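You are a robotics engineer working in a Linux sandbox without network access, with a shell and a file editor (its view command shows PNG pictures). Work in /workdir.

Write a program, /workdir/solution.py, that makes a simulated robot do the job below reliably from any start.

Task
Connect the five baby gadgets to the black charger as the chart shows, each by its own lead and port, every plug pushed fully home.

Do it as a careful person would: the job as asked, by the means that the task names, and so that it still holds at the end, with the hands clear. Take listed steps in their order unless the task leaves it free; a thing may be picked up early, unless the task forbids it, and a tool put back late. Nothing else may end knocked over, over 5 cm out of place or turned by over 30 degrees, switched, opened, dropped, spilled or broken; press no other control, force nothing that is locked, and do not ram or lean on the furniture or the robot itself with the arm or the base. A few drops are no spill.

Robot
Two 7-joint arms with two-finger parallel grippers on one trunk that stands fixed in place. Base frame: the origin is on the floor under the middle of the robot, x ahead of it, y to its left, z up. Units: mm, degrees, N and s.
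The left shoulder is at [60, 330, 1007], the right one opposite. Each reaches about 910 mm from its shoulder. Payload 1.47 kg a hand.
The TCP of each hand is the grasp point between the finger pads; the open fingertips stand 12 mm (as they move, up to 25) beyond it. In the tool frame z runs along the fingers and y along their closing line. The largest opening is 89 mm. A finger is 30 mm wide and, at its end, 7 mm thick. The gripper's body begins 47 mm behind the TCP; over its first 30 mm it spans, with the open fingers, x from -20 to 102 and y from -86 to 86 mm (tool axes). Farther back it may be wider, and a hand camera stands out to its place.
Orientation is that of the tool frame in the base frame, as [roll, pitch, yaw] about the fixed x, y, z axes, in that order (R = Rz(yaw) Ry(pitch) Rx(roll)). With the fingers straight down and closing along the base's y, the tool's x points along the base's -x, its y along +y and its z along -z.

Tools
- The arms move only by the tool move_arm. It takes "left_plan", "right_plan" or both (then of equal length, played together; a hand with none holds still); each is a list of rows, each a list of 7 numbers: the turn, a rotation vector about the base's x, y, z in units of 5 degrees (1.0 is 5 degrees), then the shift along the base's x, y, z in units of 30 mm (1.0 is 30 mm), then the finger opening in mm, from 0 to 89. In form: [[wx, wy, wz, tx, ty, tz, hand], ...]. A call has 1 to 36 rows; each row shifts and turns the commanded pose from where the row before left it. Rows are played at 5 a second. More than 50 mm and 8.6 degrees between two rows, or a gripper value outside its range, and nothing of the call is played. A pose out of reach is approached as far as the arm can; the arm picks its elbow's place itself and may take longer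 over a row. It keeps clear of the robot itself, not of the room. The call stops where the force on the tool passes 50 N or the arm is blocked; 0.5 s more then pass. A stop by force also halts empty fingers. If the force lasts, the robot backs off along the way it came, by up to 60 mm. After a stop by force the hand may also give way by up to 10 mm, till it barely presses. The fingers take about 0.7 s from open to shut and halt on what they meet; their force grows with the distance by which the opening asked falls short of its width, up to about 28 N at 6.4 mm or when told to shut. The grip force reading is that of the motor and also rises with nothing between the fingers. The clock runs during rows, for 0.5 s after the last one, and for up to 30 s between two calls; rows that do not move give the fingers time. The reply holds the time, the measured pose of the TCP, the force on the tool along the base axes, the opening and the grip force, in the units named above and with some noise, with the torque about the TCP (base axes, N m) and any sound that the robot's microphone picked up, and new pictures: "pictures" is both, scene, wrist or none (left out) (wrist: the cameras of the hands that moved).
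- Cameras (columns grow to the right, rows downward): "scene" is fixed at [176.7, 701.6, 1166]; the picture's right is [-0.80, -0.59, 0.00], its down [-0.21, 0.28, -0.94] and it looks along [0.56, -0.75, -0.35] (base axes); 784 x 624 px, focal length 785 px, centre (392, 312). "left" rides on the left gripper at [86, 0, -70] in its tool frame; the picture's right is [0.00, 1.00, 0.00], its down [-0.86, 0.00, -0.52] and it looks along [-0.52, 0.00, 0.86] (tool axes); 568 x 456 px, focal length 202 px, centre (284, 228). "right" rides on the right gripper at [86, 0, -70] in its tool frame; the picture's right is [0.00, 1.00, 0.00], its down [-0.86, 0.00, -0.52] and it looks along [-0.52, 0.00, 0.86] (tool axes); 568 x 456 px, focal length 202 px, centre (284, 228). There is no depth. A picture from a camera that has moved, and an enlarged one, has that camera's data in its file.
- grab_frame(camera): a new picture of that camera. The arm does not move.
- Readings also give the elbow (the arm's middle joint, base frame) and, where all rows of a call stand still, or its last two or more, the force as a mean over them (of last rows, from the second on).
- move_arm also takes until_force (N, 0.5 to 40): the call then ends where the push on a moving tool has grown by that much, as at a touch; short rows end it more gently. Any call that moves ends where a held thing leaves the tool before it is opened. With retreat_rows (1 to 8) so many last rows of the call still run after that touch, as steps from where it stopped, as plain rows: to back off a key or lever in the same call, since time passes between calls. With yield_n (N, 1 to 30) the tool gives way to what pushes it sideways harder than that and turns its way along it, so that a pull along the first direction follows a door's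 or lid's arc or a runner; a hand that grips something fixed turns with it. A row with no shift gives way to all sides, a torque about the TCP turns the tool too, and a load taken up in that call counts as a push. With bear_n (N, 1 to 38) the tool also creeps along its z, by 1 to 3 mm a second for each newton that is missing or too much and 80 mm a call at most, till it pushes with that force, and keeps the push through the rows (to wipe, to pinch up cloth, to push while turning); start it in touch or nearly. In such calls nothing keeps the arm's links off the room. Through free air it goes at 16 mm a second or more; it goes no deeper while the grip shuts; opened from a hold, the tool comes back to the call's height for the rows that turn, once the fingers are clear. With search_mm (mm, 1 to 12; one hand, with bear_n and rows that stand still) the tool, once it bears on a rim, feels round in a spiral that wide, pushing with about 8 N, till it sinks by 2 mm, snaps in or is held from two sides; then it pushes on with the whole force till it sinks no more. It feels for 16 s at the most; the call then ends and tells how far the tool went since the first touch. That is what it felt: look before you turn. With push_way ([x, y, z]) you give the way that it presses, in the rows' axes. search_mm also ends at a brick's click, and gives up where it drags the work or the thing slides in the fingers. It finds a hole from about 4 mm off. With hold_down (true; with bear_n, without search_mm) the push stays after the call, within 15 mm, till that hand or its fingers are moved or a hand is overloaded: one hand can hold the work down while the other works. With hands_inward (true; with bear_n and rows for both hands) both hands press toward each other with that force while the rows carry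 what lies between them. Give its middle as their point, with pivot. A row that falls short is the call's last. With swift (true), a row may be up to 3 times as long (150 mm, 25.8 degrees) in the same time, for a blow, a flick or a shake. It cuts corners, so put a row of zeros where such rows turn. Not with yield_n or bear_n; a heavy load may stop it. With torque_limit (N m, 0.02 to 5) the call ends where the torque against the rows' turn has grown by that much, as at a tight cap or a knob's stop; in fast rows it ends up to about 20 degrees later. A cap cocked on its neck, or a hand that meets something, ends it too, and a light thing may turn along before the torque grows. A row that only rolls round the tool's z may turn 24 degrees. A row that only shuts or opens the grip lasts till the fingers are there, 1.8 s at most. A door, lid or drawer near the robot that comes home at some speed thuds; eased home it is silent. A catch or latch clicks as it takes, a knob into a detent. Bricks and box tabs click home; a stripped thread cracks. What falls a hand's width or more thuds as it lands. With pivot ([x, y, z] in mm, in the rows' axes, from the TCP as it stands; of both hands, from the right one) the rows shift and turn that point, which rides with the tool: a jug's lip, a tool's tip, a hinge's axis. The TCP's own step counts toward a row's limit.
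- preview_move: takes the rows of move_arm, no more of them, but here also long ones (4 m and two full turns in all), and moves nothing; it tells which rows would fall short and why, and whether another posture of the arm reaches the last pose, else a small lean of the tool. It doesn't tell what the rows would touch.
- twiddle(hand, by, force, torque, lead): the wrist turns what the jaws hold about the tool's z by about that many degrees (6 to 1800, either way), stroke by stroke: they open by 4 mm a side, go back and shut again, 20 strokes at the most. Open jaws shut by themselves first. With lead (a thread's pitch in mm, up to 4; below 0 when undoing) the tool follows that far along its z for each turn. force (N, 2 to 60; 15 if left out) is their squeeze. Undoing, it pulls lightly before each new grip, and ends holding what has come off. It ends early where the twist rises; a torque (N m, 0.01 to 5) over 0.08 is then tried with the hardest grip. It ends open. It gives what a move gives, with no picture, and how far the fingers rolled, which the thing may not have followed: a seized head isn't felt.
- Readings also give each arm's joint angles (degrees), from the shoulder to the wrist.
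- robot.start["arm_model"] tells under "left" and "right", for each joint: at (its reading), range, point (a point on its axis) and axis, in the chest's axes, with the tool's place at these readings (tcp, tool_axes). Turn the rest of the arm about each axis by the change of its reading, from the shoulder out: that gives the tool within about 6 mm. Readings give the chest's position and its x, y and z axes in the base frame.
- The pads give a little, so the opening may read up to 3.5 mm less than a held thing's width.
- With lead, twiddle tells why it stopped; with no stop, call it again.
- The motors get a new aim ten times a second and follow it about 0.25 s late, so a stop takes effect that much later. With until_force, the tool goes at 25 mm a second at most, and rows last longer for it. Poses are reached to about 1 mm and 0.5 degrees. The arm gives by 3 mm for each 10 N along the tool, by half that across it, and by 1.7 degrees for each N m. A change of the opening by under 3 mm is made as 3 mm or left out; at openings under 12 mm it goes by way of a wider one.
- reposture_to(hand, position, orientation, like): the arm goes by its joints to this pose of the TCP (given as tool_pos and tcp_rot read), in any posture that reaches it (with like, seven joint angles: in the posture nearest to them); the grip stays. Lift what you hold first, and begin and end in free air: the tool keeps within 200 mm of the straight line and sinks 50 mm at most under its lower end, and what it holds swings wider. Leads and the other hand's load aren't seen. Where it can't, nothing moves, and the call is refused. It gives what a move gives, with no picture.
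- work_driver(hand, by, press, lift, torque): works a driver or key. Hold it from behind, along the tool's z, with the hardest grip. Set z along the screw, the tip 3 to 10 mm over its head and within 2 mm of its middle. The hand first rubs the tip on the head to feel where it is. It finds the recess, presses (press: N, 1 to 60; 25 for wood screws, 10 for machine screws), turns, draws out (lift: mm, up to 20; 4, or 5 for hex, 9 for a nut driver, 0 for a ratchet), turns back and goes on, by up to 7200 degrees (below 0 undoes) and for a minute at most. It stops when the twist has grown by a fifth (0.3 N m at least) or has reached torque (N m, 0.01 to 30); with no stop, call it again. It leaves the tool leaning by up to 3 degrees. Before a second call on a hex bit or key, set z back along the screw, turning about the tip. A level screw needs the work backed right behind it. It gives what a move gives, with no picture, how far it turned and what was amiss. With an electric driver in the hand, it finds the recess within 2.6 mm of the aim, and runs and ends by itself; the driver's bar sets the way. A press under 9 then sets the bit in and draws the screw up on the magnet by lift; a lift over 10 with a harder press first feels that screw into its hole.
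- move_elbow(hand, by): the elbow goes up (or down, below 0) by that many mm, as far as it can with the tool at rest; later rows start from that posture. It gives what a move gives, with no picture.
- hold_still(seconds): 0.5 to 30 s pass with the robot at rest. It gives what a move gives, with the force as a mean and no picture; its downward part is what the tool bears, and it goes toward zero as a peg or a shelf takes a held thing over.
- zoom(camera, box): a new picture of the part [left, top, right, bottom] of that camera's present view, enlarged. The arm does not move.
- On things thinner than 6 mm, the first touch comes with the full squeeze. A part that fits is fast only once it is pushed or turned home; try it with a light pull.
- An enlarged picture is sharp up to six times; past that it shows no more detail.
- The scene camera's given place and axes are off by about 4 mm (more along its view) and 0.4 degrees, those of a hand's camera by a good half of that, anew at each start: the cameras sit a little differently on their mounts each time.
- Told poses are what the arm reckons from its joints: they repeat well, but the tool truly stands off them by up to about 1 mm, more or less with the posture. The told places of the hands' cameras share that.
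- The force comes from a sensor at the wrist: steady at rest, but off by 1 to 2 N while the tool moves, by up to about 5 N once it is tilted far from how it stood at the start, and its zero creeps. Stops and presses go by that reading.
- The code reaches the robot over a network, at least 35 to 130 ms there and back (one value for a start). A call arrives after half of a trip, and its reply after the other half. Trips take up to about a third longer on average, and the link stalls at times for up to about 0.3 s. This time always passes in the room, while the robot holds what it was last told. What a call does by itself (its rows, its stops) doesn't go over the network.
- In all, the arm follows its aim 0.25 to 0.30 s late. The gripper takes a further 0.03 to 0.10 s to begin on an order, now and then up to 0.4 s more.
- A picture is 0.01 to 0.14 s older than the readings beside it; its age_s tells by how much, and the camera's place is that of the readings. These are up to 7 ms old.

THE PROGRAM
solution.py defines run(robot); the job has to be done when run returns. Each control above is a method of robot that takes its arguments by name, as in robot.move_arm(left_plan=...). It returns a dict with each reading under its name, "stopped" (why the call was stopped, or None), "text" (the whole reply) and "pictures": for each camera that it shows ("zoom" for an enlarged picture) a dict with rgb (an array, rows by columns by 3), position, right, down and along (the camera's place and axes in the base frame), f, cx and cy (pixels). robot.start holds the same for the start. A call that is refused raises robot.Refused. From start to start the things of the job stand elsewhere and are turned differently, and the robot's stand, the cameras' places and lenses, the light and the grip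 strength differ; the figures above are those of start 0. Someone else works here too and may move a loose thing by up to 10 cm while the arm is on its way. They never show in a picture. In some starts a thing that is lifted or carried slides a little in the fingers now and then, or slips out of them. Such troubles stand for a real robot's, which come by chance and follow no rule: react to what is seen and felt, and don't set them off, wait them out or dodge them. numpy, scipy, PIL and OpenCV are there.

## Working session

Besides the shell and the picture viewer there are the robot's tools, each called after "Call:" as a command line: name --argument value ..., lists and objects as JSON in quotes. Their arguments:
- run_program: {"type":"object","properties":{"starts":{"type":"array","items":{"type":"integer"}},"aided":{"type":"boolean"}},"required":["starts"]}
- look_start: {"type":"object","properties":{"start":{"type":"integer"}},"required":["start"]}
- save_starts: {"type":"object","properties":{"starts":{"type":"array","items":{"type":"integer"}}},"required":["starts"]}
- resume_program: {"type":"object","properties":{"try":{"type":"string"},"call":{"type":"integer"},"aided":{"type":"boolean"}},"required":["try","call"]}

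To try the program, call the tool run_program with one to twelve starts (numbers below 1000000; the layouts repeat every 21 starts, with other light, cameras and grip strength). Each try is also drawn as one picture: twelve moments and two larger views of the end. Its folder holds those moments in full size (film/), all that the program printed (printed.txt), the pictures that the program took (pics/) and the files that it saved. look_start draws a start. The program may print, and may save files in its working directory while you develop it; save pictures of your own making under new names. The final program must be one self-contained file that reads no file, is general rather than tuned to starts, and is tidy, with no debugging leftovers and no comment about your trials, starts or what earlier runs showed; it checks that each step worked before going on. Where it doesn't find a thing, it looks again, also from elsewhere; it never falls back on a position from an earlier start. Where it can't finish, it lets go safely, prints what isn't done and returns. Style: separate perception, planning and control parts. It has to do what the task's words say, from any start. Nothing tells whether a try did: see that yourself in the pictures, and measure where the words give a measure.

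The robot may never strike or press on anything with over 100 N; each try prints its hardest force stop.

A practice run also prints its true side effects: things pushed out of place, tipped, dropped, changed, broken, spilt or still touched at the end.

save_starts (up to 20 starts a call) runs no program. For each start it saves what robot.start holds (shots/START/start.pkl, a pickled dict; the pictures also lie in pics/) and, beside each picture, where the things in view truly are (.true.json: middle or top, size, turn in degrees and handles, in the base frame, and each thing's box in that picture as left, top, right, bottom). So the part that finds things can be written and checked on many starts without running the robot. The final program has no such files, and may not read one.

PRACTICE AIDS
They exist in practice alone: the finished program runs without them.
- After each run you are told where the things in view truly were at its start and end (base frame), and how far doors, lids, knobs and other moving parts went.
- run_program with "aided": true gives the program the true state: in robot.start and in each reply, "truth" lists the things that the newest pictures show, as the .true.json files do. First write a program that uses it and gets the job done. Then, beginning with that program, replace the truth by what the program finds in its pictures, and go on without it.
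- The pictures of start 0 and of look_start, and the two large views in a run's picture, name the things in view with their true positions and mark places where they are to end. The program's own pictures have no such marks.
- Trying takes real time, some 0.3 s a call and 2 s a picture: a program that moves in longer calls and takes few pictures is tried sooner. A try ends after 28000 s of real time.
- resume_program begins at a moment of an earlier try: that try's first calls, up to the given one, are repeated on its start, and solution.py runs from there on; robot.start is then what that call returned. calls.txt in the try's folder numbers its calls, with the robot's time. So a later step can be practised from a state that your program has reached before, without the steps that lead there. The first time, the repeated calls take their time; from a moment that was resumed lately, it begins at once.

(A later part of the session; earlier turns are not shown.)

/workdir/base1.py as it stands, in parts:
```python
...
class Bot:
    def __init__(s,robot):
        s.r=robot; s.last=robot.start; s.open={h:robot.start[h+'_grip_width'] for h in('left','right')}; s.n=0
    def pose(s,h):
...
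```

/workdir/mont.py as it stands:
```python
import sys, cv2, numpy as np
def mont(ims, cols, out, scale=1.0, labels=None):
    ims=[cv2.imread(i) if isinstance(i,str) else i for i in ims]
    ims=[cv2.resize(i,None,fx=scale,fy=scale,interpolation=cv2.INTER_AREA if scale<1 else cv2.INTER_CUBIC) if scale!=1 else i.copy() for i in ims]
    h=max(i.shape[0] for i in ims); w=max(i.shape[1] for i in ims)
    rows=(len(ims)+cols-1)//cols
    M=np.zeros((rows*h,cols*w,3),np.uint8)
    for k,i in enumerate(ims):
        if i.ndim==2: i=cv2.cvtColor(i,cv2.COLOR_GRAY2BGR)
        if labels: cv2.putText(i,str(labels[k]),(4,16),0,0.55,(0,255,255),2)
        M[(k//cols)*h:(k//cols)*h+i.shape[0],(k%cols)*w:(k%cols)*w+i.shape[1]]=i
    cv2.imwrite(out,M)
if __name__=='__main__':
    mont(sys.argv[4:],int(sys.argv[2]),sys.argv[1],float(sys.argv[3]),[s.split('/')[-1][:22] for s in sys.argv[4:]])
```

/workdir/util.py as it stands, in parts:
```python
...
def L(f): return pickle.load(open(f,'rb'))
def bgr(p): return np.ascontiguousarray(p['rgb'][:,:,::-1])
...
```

View /workdir/v/a.png

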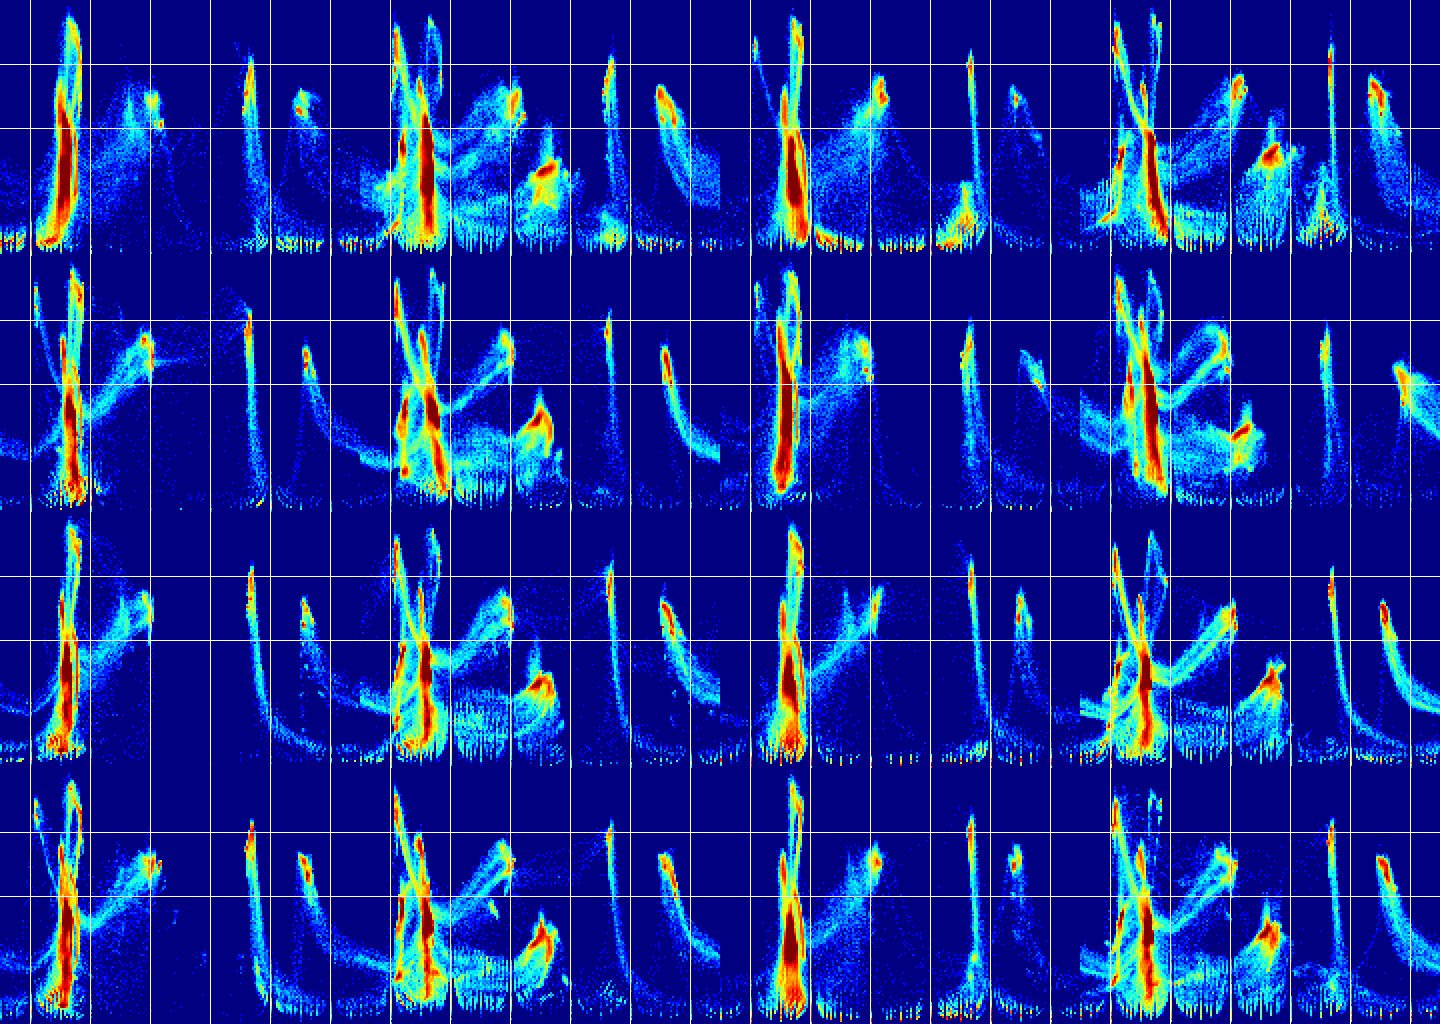

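```bash
cd /workdir; ls runs/00[3-7]_start0/*.pkl | sed 's#runs/##; s#_start0##; s#.pkl##' | tr '\n' ' '; cat > t.py <<'E'
from util import *
HUES=dict(red=(2,14,.60),yellow=(45,13,.74),green=(118,26,.42),blue=(218,16,.45),purple=(278,28,.40))
PAL=dict(red=(0,0,255),yellow=(0,255,255),green=(0,255,0),blue=(255,80,0),purple=(255,0,255))
def cls(p):
    hsv=cv2.cvtColor(cv2.GaussianBlur(p['rgb'].astype(np.float32)/255,(0,0),0.8),cv2.COLOR_RGB2HSV)
    o=np.zeros(p['rgb'].shape,np.uint8)
    for c,(h,w,s) in HUES.items():
        m=(np.abs((hsv[...,0]-h+180)%360-180)<w)&(hsv[...,1]>s)&(hsv[...,2]*hsv[...,1]>0.07)
        o[m]=PAL[c]
    return o
ims=[];lb=[]
fs=[f for f in sorted(glob.glob('runs/006_start0/*.pkl')) if any(k in f for k in ('Sbpre','Sbgrip','Sblift','Sbfront','Lgfront','Lgpre'))]
for f in fs[:6]:
    p=L(f); ims+= [bgr(p)[::-1,::-1].copy(),cls(p)[::-1,::-1].copy()]; lb+=[f.split('/')[-1]]*2
mont(ims,4,'v/a.png',0.7,lb)
ims=[];lb=[]
for s in (2,4,5,7,13,18):
    p=L(f'runs/009_start{s}/008_rightrow.pkl'); ims+= [bgr(p)[::-1,::-1].copy(),cls(p)[::-1,::-1].copy()]; lb+=[s]*2
mont(ims,4,'v/b.png',0.7,lb)
E
python t.py
```

```text
003/001_left 003/002_scene 003/003_left 003/004_left 003/005_left 003/006_scene 003/007_left 003/008_scene 003/009_left 003/010_left 003/011_left 003/012_left 003/013_left 003/014_left 003/015_scene 003/016_right 003/017_right 003/018_right 003/019_right 003/020_right 003/021_right 003/022_scene 004/001_side89 004/002_side14 004/003_front14 004/004_front14z 004/005_front30z 004/006_front89 004/007_g365 004/008_gz365 004/009_g249 004/010_gz249 004/011_g130 004/012_gz130 004/013_g20 004/014_gz20 004/015_g-84 004/016_gz-84 004/017_g-190 004/018_gz-190 004/019_g-300 004/020_gz-300 004/021_left 004/022_tip 004/023_tip 005/001_Sbtop 005/002_Sbmid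 005/003_Sbside 005/004_Lgtop 005/005_Lgmid 005/006_Lgside 005/007_Sptop 005/008_Spmid 005/009_Spside 005/010_gz365 005/011_gz365 005/012_gz365 005/013_gz249 005/014_gz249 005/015_gz249 005/016_gz130 005/017_gz130 005/018_gz130 005/019_gz20 005/020_gz20 005/021_gz20 005/022_gz-84 005/023_gz-84 005/024_gz-84 005/025_gz-190 005/026_gz-190 005/027_gz-190 005/028_gz-300 005/029_gz-300 005/030_gz-300 006/001_Sbpre 006/002_Sbgrip 006/003_Sblift 006/004_scene 006/005_Sbfront 006/006_Sbsfront 006/007_Sbin 006/008_Sbsin 006/009_rel 006/010_scene 006/011_Lgpre 006/012_Lggrip 006/013_Lglift 006/014_scene 006/015_Lgfront 006/016_Lgsfront 006/017_Lgin 006/018_Lgsin 006/019_scene 006/020_left 007/001_in 007/002_top 007/003_top 
```

View /workdir/v/a.png

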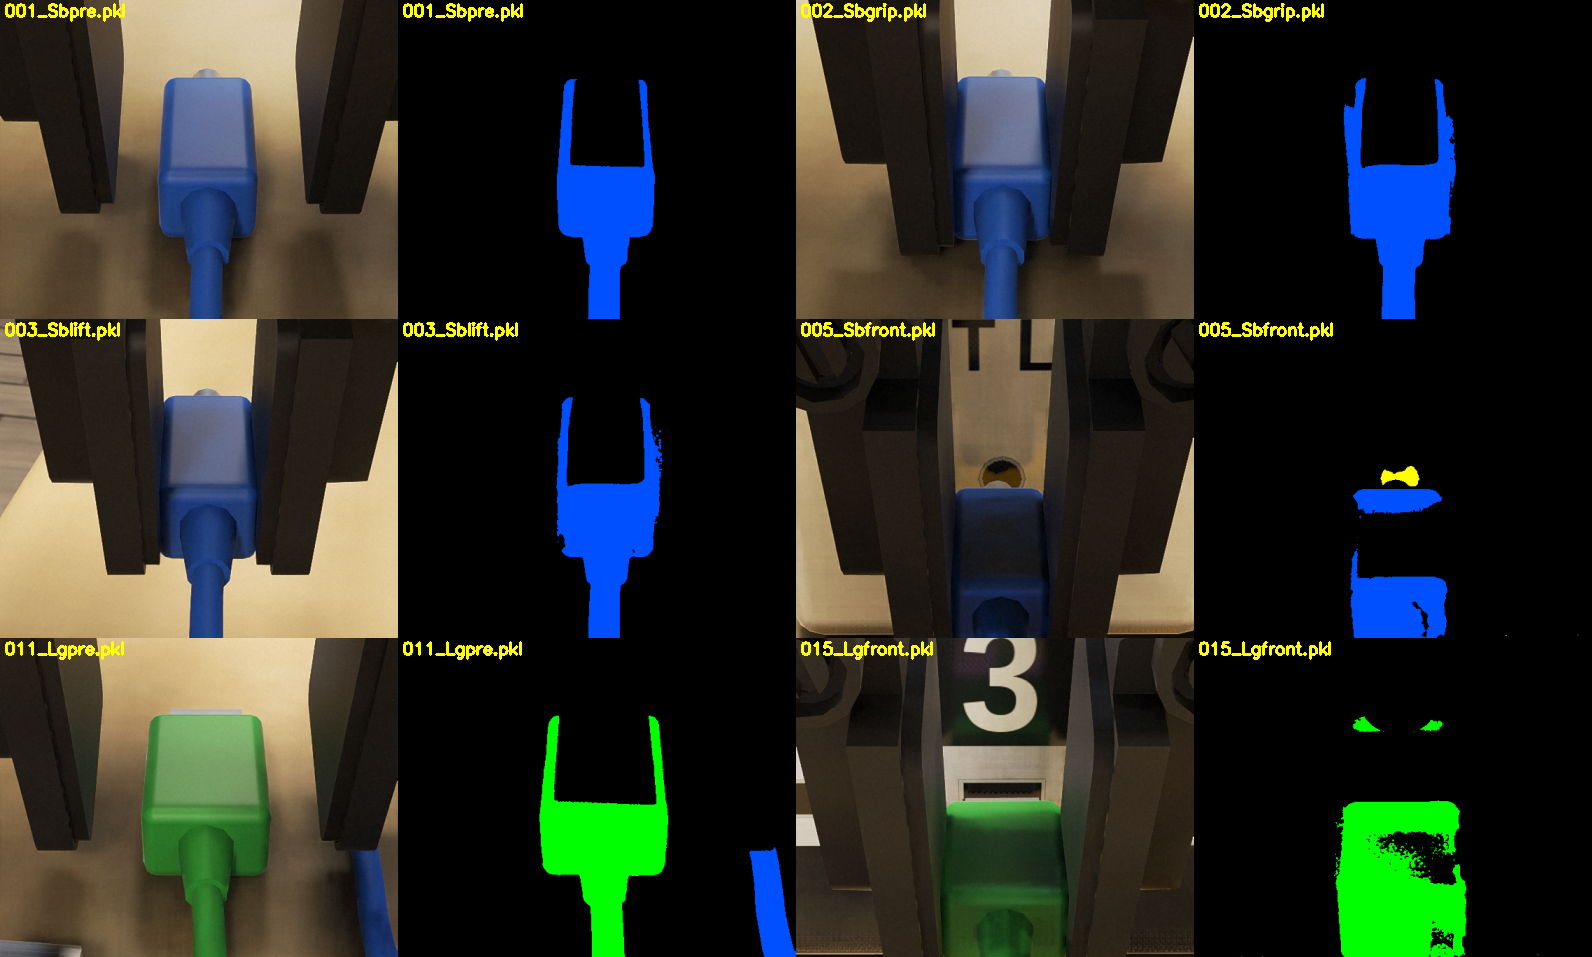

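View /workdir/v/b.png

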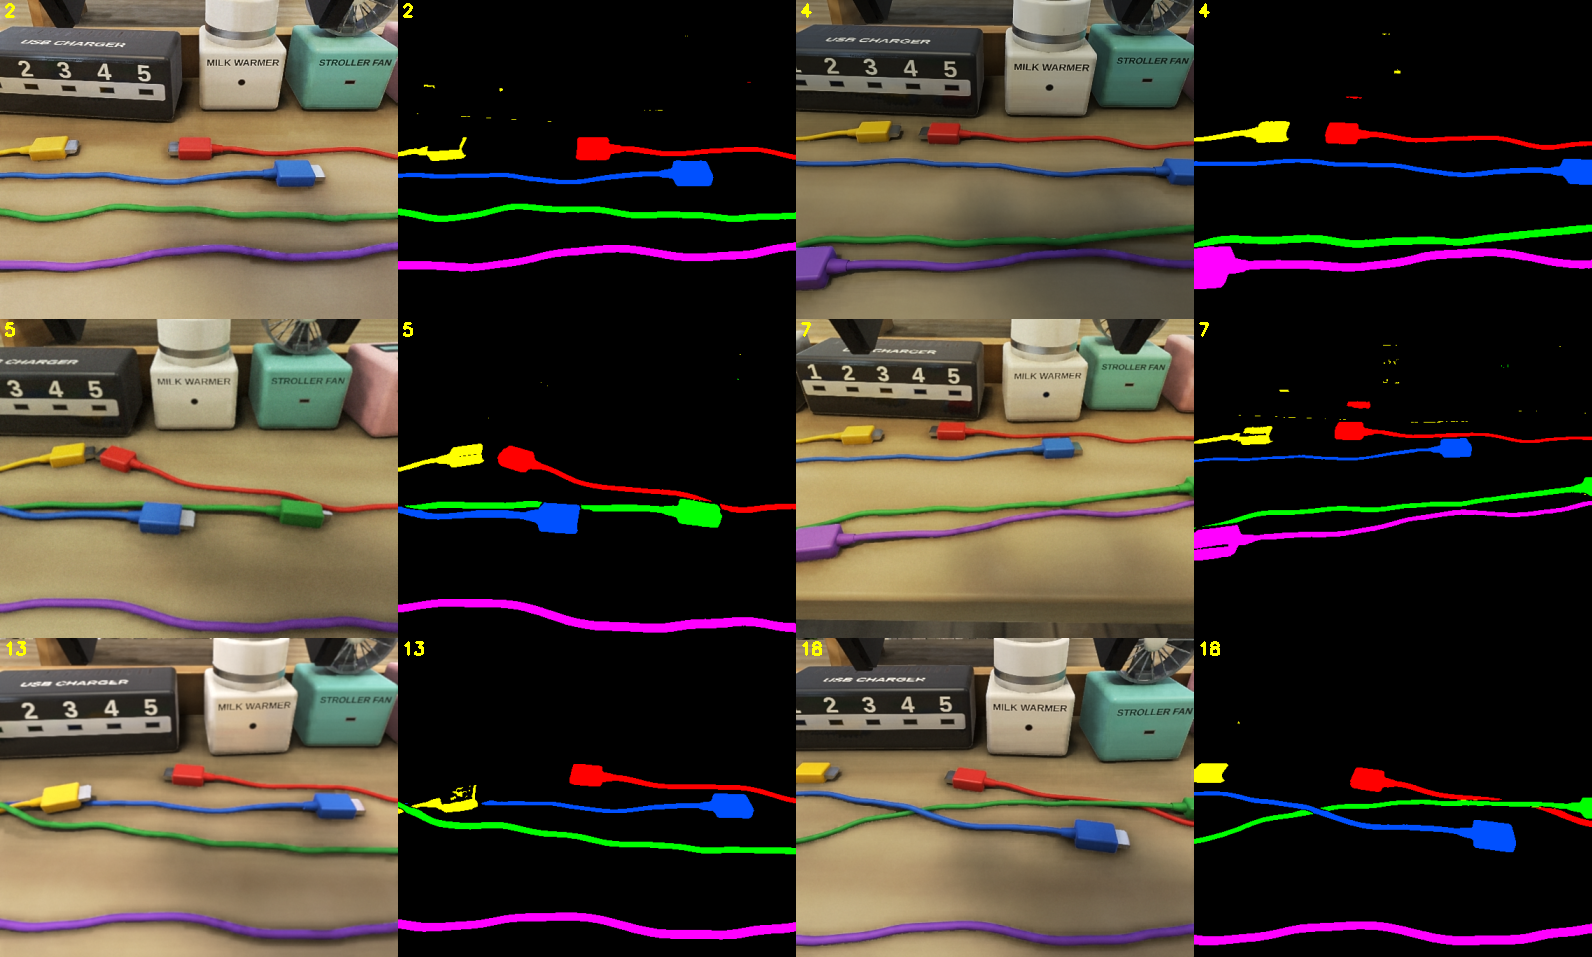

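```bash
cd /workdir; cat > t.py <<'E'
from util import *
import json
print(json.load(open('shots/0/pics/000_scene.true.json')) if glob.glob('shots/0/pics/000_scene.true.json') else glob.glob('shots/0/pics/*'))
for s in (0,2,4,5):
    st=L(f'shots/{s}/start.pkl')
    for h in ('left','right'):
        p=st['pictures'][h]; R=Rot.from_euler('xyz',st[h+'_tcp_rot'],degrees=True).as_matrix()
        print(s,h,(R.T@(p['position']-np.array(st[h+'_tool_pos']))).round(2),(R.T@p['along']).round(4),(R.T@p['right']).round(4),p['f'])
ims=[]
for n in ('001_leftcal89','003_leftcal20'):
    p=L(f'runs/009_start13/{n}.pkl'); im=(255*(bgr(p)/255.)**0.5).astype(np.uint8)
    ims.append(im[::-1,::-1].copy())
for n in ('004_front14z','005_front30z'):
    p=L(f'runs/004_start0/{n}.pkl'); r=p['reading']; print(r['left_tool_pos'],r['left_tcp_rot'],r['right_tool_pos'],r['right_tcp_rot'])
    ims.append((255*(bgr(p)/255.)**0.5).astype(np.uint8))
mont(ims,2,'v/a.png',1.5)
E
python t.py | cut -c1-1500
```

```text
{'time_s': 0.0, 'things': [{'name': 'yellow lead', 'centre': [674.0, 219.0, 743.0], 'corners': [[670.0, 344.0, 746.0], [670.0, 344.0, 746.0], [679.0, 93.0, 746.0], [679.0, 93.0, 746.0]], 'top_z': 746.0, 'box': [183, 418, 355, 532]}, {'name': 'large yellow plug', 'centre': [679.0, 71.0, 746.0], 'size': [18.0, 12.0, 47.0], 'yaw': -178.0, 'tilt': 90, 'foot_top_z': [740.0, 752.0], 'box': [352, 401, 382, 422]}, {'name': 'small yellow plug', 'centre': [669.0, 365.0, 746.0], 'size': [14.0, 12.0, 44.0], 'yaw': 2.0, 'tilt': 90, 'foot_top_z': [740.0, 752.0], 'box': [139, 527, 185, 560]}, {'name': 'blue lead', 'centre': [623.0, 118.0, 743.0], 'corners': [[600.0, 308.0, 746.0], [600.0, 308.0, 746.0], [642.0, -72.0, 746.0], [642.0, -72.0, 746.0]], 'top_z': 746.0, 'box': [269, 377, 462, 539]}, {'name':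 'large blue plug', 'centre': [644.0, -93.0, 746.0], 'size': [18.0, 12.0, 47.0], 'yaw': -173.0, 'tilt': 90, 'foot_top_z': [740.0, 752.0], 'box': [458, 363, 480, 381]}, {'name': 'small blue plug', 'centre': [596.0, 329.0, 746.0], 'size': [14.0, 12.0, 48.0], 'yaw': 11.0, 'tilt': 90, 'foot_top_z': [740.0, 752.0], 'box': [235, 536, 272, 573]}, {'name': 'green lead', 'centre': [573.0, -4.0, 744.0], 'corners': [[578.0, 186.0, 746.0], [552.0, -194.0, 746.0], [552.0, -194.0, 746.0], [578.0, 186.0, 746.0]], 'top_z': 746.0, 'box': [377, 363, 570, 485]}, {'name': 'large green plug', 'centre': [575.0, 207.0, 746.0], 'size': [18.0, 12.0, 47.0], 'yaw': 7.0, 'tilt': 90, 'foot_top_z': [740.0, 752.0], 'box': 
0 left [ 85.5  -0.5 -70.1] [-0.5183  0.0011  0.8552] [ 4.0e-04  1.0e+00 -1.1e-03] 202.2
0 right [ 85.58  -0.8  -70.15] [-5.178e-01  5.000e-04  8.554e-01] [-4.e-04  1.e+00 -7.e-04] 202.2
2 left [ 85.5  -0.5 -70.2] [-0.5158  0.002   0.8568] [-6.0e-04  1.0e+00 -2.6e-03] 202.2
2 right [ 85.4  -0.6 -69.9] [-0.5168  0.0009  0.8562] [-7.0e-04  1.0e+00 -1.4e-03] 202.2
4 left [ 85.5   -0.43 -70.  ] [-5.163e-01 -8.000e-04  8.564e-01] [-7.e-04  1.e+00  5.e-04] 202.2
4 right [ 84.9  -0.9 -69.9] [-5.169e-01  3.000e-04  8.560e-01] [-6.e-04  1.e+00 -7.e-04] 202.2
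5 left [ 86.   -0.2 -70.3] [-5.152e-01 -6.000e-04  8.571e-01] [-0.0012  1.     -0.    ] 202.2
5 right [ 86.4  -0.4 -70.3] [-5.153e-01 -6.000e-04  8.570e-01] [-1.3e-03  1.0e+00 -1.0e-04] 202.2Traceback (most recent call last):
  File "/workdir/t.py", line 14, in <module>
    p=L(f'runs/004_start0/{n}.pkl'); r=p['reading']; print(r['left_tool_pos'],r['left_tcp_rot'],r['right_tool_pos'],r['right_tcp_rot'])
                                                           ~^^^^^^^^^^^^^^^^^
KeyError: 'left_tool_pos'
```

```bash
cd /workdir; cat > t.py <<'E'
from util import *
import json
np.set_printoptions(suppress=True,linewidth=150)
for s in (2,4,5):
  for f in sorted(glob.glob(f'runs/009_start{s}/*left*.pkl')):
    p=L(f); st=p['reading']; h='left'; R=Rot.from_euler('xyz',st[h+'_tcp_rot'],degrees=True).as_matrix()
    print(s,f[-14:],(R.T@(p['position']-np.array(st[h+'_tool_pos']))).round(2),(R.T@p['along']).round(4),(R.T@p['right']).round(4),p['f'],p['cx'],p['cy'])
for s in range(21):
    T={}
    for f in glob.glob(f'shots/{s}/pics/*.true.json'):
        for t in json.load(open(f))['things']: T[t['name']]=t
    g=[(n,t['centre'][:2]) for n,t in T.items() if 'plug' not in n and 'lead' not in n]
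    print(s,[int(T[n]['centre'][0]) if n in T else None for n in ('large yellow plug','small yellow plug','large red plug','small red plug','large blue plug','small blue plug')],[(n[:8],int(c[0])) for n,c in g][:3])
ims=[]
for n in ('001_leftcal89','003_leftcal20'):
    p=L(f'runs/009_start13/{n}.pkl'); im=(255*(bgr(p)/255.)**0.5).astype(np.uint8)
    ims.append(im[::-1,::-1].copy())
for n in ('004_front14z','005_front30z'):
    p=L(f'runs/004_start0/{n}.pkl')
    ims.append((255*(bgr(p)/255.)**0.5).astype(np.uint8))
mont(ims,2,'v/a.png',1.4)
E
python t.py | cut -c1-200
```

```text
2 _leftcal89.pkl [ 85.   -0.3 -70.2] [-0.5158  0.0012  0.8567] [-0.001   1.     -0.0019] 463.2 284.0 87.1
2 _leftcal20.pkl [ 85.3   -0.45 -70.2 ] [-0.5158  0.0024  0.8567] [ 0.0001  1.     -0.0026] 1007.6 284.0 -33.6
2 leftsurvey.pkl [ 85.49  -0.68 -70.42] [-0.5166  0.0015  0.8562] [ 0.0008  1.     -0.0012] 202.2 284.0 228.0
2 07_leftrow.pkl [ 85.42  -0.25 -69.78] [-0.5159  0.002   0.8567] [-0.0003  1.     -0.0025] 404.5 284.0 342.0
2 09_leftrow.pkl [ 85.55  -0.55 -70.03] [-0.5157  0.0013  0.8568] [-0.0009  1.     -0.002 ] 404.5 284.0 342.0
2 11_leftrow.pkl [ 85.66  -0.49 -70.15] [-0.5156  0.0006  0.8567] [-0.0009  1.     -0.0012] 404.5 284.0 342.0
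4 _leftcal89.pkl [ 85.52  -0.03 -70.05] [-0.5173 -0.001   0.8558] [-0.0011  1.      0.0004] 463.2 284.0 87.1
4 _leftcal20.pkl [ 85.4   -0.03 -70.1 ] [-0.5163 -0.001   0.8564] [-0.0013  1.      0.0003] 1007.6 284.0 -33.6
4 leftsurvey.pkl [ 85.24  -0.48 -70.05] [-0.5172 -0.0005  0.8558] [-0.0003  1.      0.0003] 202.2 284.0 228.0
4 07_leftrow.pkl [ 85.54  -0.25 -70.3 ] [-0.5161 -0.0011  0.8565] [-0.001   1.      0.0006] 404.5 284.0 342.0
4 09_leftrow.pkl [ 85.54  -0.3  -69.92] [-0.5166 -0.0007  0.8563] [-0.0001  1.      0.0008] 404.5 284.0 342.0
4 11_leftrow.pkl [ 85.49  -0.11 -70.  ] [-0.5163 -0.0016  0.8564] [-0.0014  1.      0.0011] 404.5 284.0 342.0
5 _leftcal89.pkl [ 86.12  -0.4  -70.15] [-0.5162 -0.0001  0.8565] [-0.0005  1.     -0.0003] 463.2 284.0 87.1
5 _leftcal20.pkl [ 85.8   0.2 -70.2] [-0.5154 -0.0003  0.857 ] [-0.0007  1.     -0.    ] 1007.6 284.0 -33.6
5 leftsurvey.pkl [ 85.71  -0.29 -70.12] [-0.5154 -0.0004  0.857 ] [-0.0011  1.     -0.0002] 202.2 284.0 228.0
5 07_leftrow.pkl [ 85.87   0.31 -70.14] [-0.5143 -0.0018  0.8576] [-0.0018  1.      0.0011] 404.5 284.0 342.0
5 09_leftrow.pkl [ 85.93  -0.26 -70.5 ] [-0.5144 -0.0009  0.8575] [-0.0004  1.      0.0007] 404.5 284.0 342.0
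5 11_leftrow.pkl [ 85.67  -0.26 -70.35] [-0.5148 -0.0013  0.8572] [-0.0011  1.      0.0008] 404.5 284.0 342.0
0 [679, 669, 679, 631, 644, 596] [('sound ma', 759)]
1 [684, 648, 684, 612, 646, 595] []
2 [627, 596, 627, 623, 599, 594] [('sound ma', 722)]
3 [643, 606, 635, 605, 594, 634] [('milk war', 709)]
4 [644, 626, 642, 630, 596, 618] [('sound ma', 726)]
5 [645, 553, 639, 581, 577, 615] [('milk war', 726)]
6 [640, 620, 627, 622, 606, 574] [('milk war', 726)]
7 [679, 652, 687, 681, 660, 627] [('sound ma', 760)]
8 [624, 633, 624, 609, 600, 582] [('stroller', 715)]
9 [671, 666, 682, 661, 631, 653] [('stroller', 771)]
10 [638, 600, 640, 618, 594, 620] []
11 [637, 615, 626, 626, 608, 605] [('milk war', 726)]
12 [625, 655, 641, 596, 607, 575] [('sound ma', 726)]
13 [605, 556, 637, 602, 600, 611] [('milk war', 712)]
14 [630, 603, 625, 654, 589, 556] [('stroller', 688)]
15 [632, 622, 622, 609, 603, 587] [('sound ma', 698)]
16 [625, 635, 628, 637, 576, 564] [('stroller', 689)]
17 [628, 599, 628, 616, 585, 570] [('sound ma', 714)]
18 [646, 650, 636, 566, 574, 606] [('stroller', 703)]
19 [641, 548, 649, 591, 601, 606] [('stroller', 726)]
20 [622, 633, 625, 635, 596, 614] [('milk war', 705)]
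```

View /workdir/v/a.png

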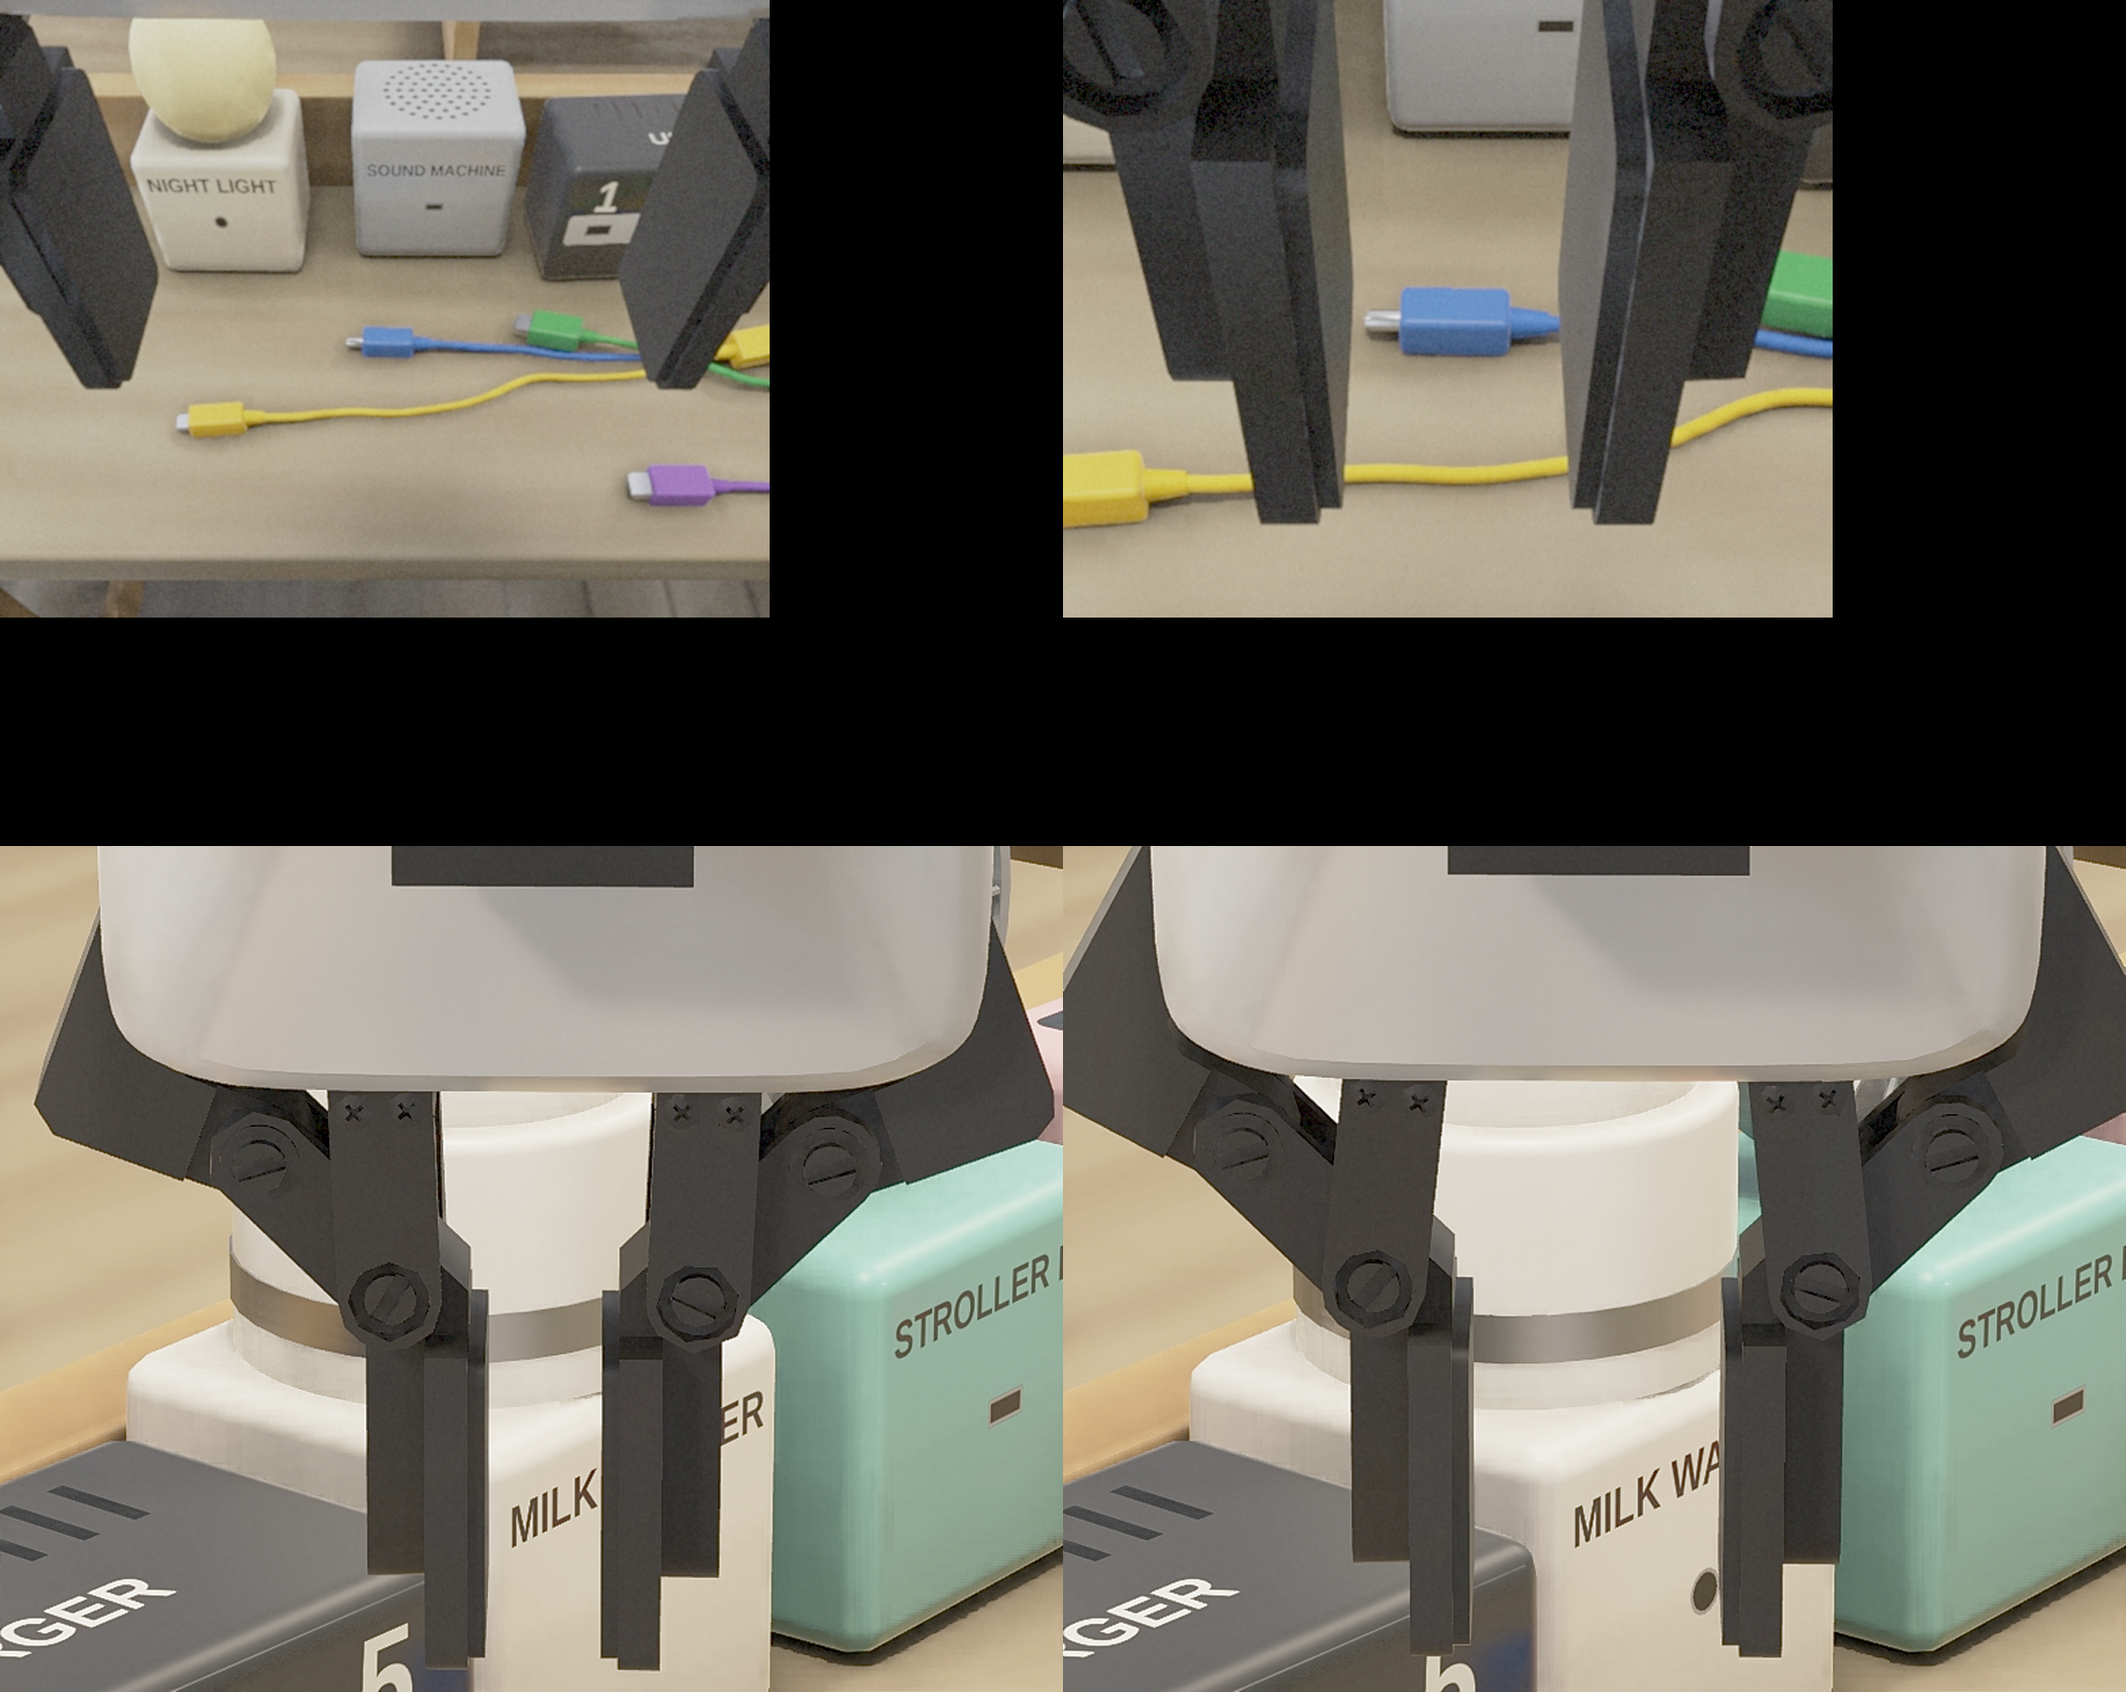

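```bash
cd /workdir; cat > cal1.py <<'E'
from util import *
from scipy.optimize import least_squares
from scipy.ndimage import map_coordinates
np.set_printoptions(suppress=True,linewidth=150,precision=2)
MOUNT=np.array([85.5,0,-70.]); AL=np.array([-0.5165,0,0.8563]); RI=np.array([0,1.,0]); DO=np.cross(AL,RI)
def pj(p,X,c):
    d=(X-MOUNT-c[:3])@Rot.from_rotvec(np.radians(c[3])*AL).as_matrix(); z=d@AL
    return np.stack([p['cx']+p['f']*(d@RI)/z,p['cy']+p['f']*(d@DO)/z],-1)
def segs(op,g):
    zt,out,pz,px,pin=g; a=op/2; S=[]
    for s in (1,-1):
        S+=[([15,s*(a+3),zt],[15,s*(a+6),zt],[0,0,1]),([15,s*(a+out),zt-7],[15,s*(a+out),zt-1],[0,s,0]),
            ([-10,s*(a+pin),zt-pz],[11,s*(a+pin),zt-pz],[0,-s,0]),([-px,s*(a+pin),zt-28],[-px,s*(a+pin),zt-7],[0,-s,0])]
    t=np.linspace(0,1,12)[:,None]
    X=np.concatenate([np.array(a)*(1-t)+np.array(b)*t for a,b,_ in S]); D=np.repeat([np.subtract(b,a) for a,b,_ in S],12,0); N=np.repeat([n for *_,n in S],12,0)
    return X,D,N
def match(p,op,g,c,reach):
    X,D,N=segs(op,g); u=pj(p,X,c); t=pj(p,X+D*1e-3,c)-u; n=np.stack([-t[:,1],t[:,0]],1); n/=np.linalg.norm(n,axis=1)[:,None]
    n*=np.sign(((pj(p,X+N*.1,c)-u)*n).sum(1))[:,None]
    k=p['f']/120; st=np.arange(-reach*k,reach*k,0.25); q=u[:,None]+n[:,None]*st[None,:,None]-0.5
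    pr=map_coordinates(p['F'],[q[...,1],q[...,0]],order=1,mode='nearest'); gr=np.gradient(pr,axis=1); i=gr.argmax(1)
    return u+n*st[i][:,None],n,gr.max(1)*4>4
D=[]
for s in (2,4,5,7,8,13,14,18):
    for h in ('left','right'):
        ps=[L(glob.glob(f'runs/009_start{s}/*{h}cal{o}.pkl')[0]) for o in (20,89)]
        for p in ps: p['F']=cv2.GaussianBlur(np.minimum(p['rgb'].max(2),130).astype(np.float32),(0,0),1.2); p['op']=p['reading'][h+'_grip_width']
        D.append(ps)
G=np.array([25,12.5,7,1.5,14.5,0]); C=np.zeros((16,4))
def gg(G,j): return [G[j],*G[2:]]
def res(p,m,g,c): return ((pj(p,segs(p['op'],g)[0],c)-m[0])*m[1]).sum(1)*m[2]*120/p['f']
for reach in (5,3,1.5,1):
    M=[[match(p,p['op'],gg(G,j),C[i],reach) for j,p in enumerate(ps)] for i,ps in enumerate(D)]
    def f(v):
        G,C=v[:6],v[6:].reshape(16,4)
        return np.concatenate([res(p,M[i][j],gg(G,j),C[i]) for i,ps in enumerate(D) for j,p in enumerate(ps)]+[C.ravel()*0.02])
    r=least_squares(f,np.r_[G,C.ravel()],loss='soft_l1',f_scale=0.1,max_nfev=15); G,C=r.x[:6],r.x[6:].reshape(16,4)
    print(G,np.median(np.abs(r.fun)),C.mean(0),C.std(0))
for i,ps in enumerate(D):
    o=[least_squares(lambda c:res(p,M[i][j],gg(G,j),c),C[i],loss='soft_l1',f_scale=.1).x for j,p in enumerate(ps)]
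    print(C[i],o[0]-C[i],o[1]-C[i],ps[0]['op'],ps[1]['op'])
ims=[]
for i in (0,11):
  for j in (0,1):
    im=bgr(D[i][j])
    for u,e in zip(pj(D[i][j],segs(D[i][j]['op'],gg(G,j))[0],C[i]),M[i][j][0]): cv2.circle(im,tuple(u.astype(int)),1,(0,0,255),-1); im[int(np.clip(e[1],0,455)),int(np.clip(e[0],0,567))]=(0,255,0)
    ims.append(im)
mont(ims,2,'v/a.png')
E
time python cal1.py
```

```text
[24.36 11.11  7.2  -0.55 15.13  0.16] 0.1281582413030944 [ 0.26 -0.    0.13  0.  ] [2.24 1.37 2.16 0.21]
[23.41 10.4   6.99 -1.06 15.54  0.1 ] 0.0565984128375429 [-0.34 -0.02 -0.08 -0.03] [2.56 1.43 2.77 0.14]
[23.4  10.4   6.99 -0.97 15.38  0.05] 0.05596330760997025 [-0.34 -0.03 -0.08 -0.02] [2.56 1.43 2.78 0.15]
[23.4  10.4   6.99 -0.95 15.35  0.04] 0.04684938042175605 [-0.34 -0.03 -0.08 -0.02] [2.56 1.44 2.78 0.15]
[-3.59  0.95  1.4   0.26] [-0.67 -0.03  0.96 -0.02] [ 0.04  0.01 -0.05  0.  ] 19.5 88.8
[-0.88 -0.86  1.77 -0.12] [-0.51  0.03  0.66  0.03] [ 0.05 -0.01 -0.04 -0.01] 19.5 88.8
[-1.03 -1.66 -3.68 -0.26] [ 0.43  0.03 -0.61  0.02] [-0.03 -0.02  0.03 -0.01] 20.0 88.8
[ 2.32  2.87  0.3  -0.2 ] [-0.5   0.01  0.75  0.04] [ 0.    0.01 -0.08  0.01] 19.6 88.8
[-3.79 -1.48  2.69 -0.02] [ 0.04 -0.04 -0.08 -0.09] [0.   0.01 0.01 0.01] 19.9 88.8
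[-1.64  1.14  4.38  0.24] [-0.28 -0.01  0.32 -0.02] [ 0.06 -0.   -0.02 -0.  ] 19.6 88.8
[ 0.8  -1.66  1.5   0.08] [ 0.22 -0.02 -0.28 -0.06] [-0.03 -0.03  0.   -0.01] 19.6 88.7
[-4.15 -0.    1.66  0.1 ] [ 0.42 -0.06 -0.5  -0.08] [-0.06  0.03  0.01  0.03] 20.0 88.7
[ 0.77 -0.48 -3.15 -0.14] [ 0.26  0.01 -0.34  0.01] [-0.02 -0.01  0.02 -0.01] 19.6 88.8
[ 3.65 -0.25 -0.61 -0.03] [ 0.48  0.01 -0.44  0.01] [-0.09 -0.02 -0.01 -0.  ] 20.0 88.8
[ 0.07  0.73 -0.56 -0.09] [-0.1   0.02  0.14  0.04] [ 0.01 -0.01 -0.02 -0.01] 19.7 88.8
[ 5.04  0.86 -4.8  -0.2 ] [ 0.15 -0.04 -0.25 -0.06] [-0.01  0.04  0.05  0.02] 19.9 88.8
[-2.03 -1.11 -2.86 -0.04] [ 0.2  -0.02 -0.36 -0.09] [-0.   -0.01  0.03  0.01] 20.0 88.8
[-0.93  2.32  0.87  0.09] [-0.29 -0.07  0.3  -0.09] [ 0.05  0.04 -0.    0.02] 19.6 88.8
[-1.92  0.5   3.81 -0.12] [ 0.25 -0.01 -0.43 -0.02] [0.01 0.01 0.07 0.01] 20.0 88.8
[ 1.86 -2.4  -4.08  0.05] [-0.47 -0.05  0.61 -0.12] [ 0.04  0.01 -0.03  0.02] 19.6 88.8
real	0m7.703s
user	0m10.851s
sys	0m0.156s
```

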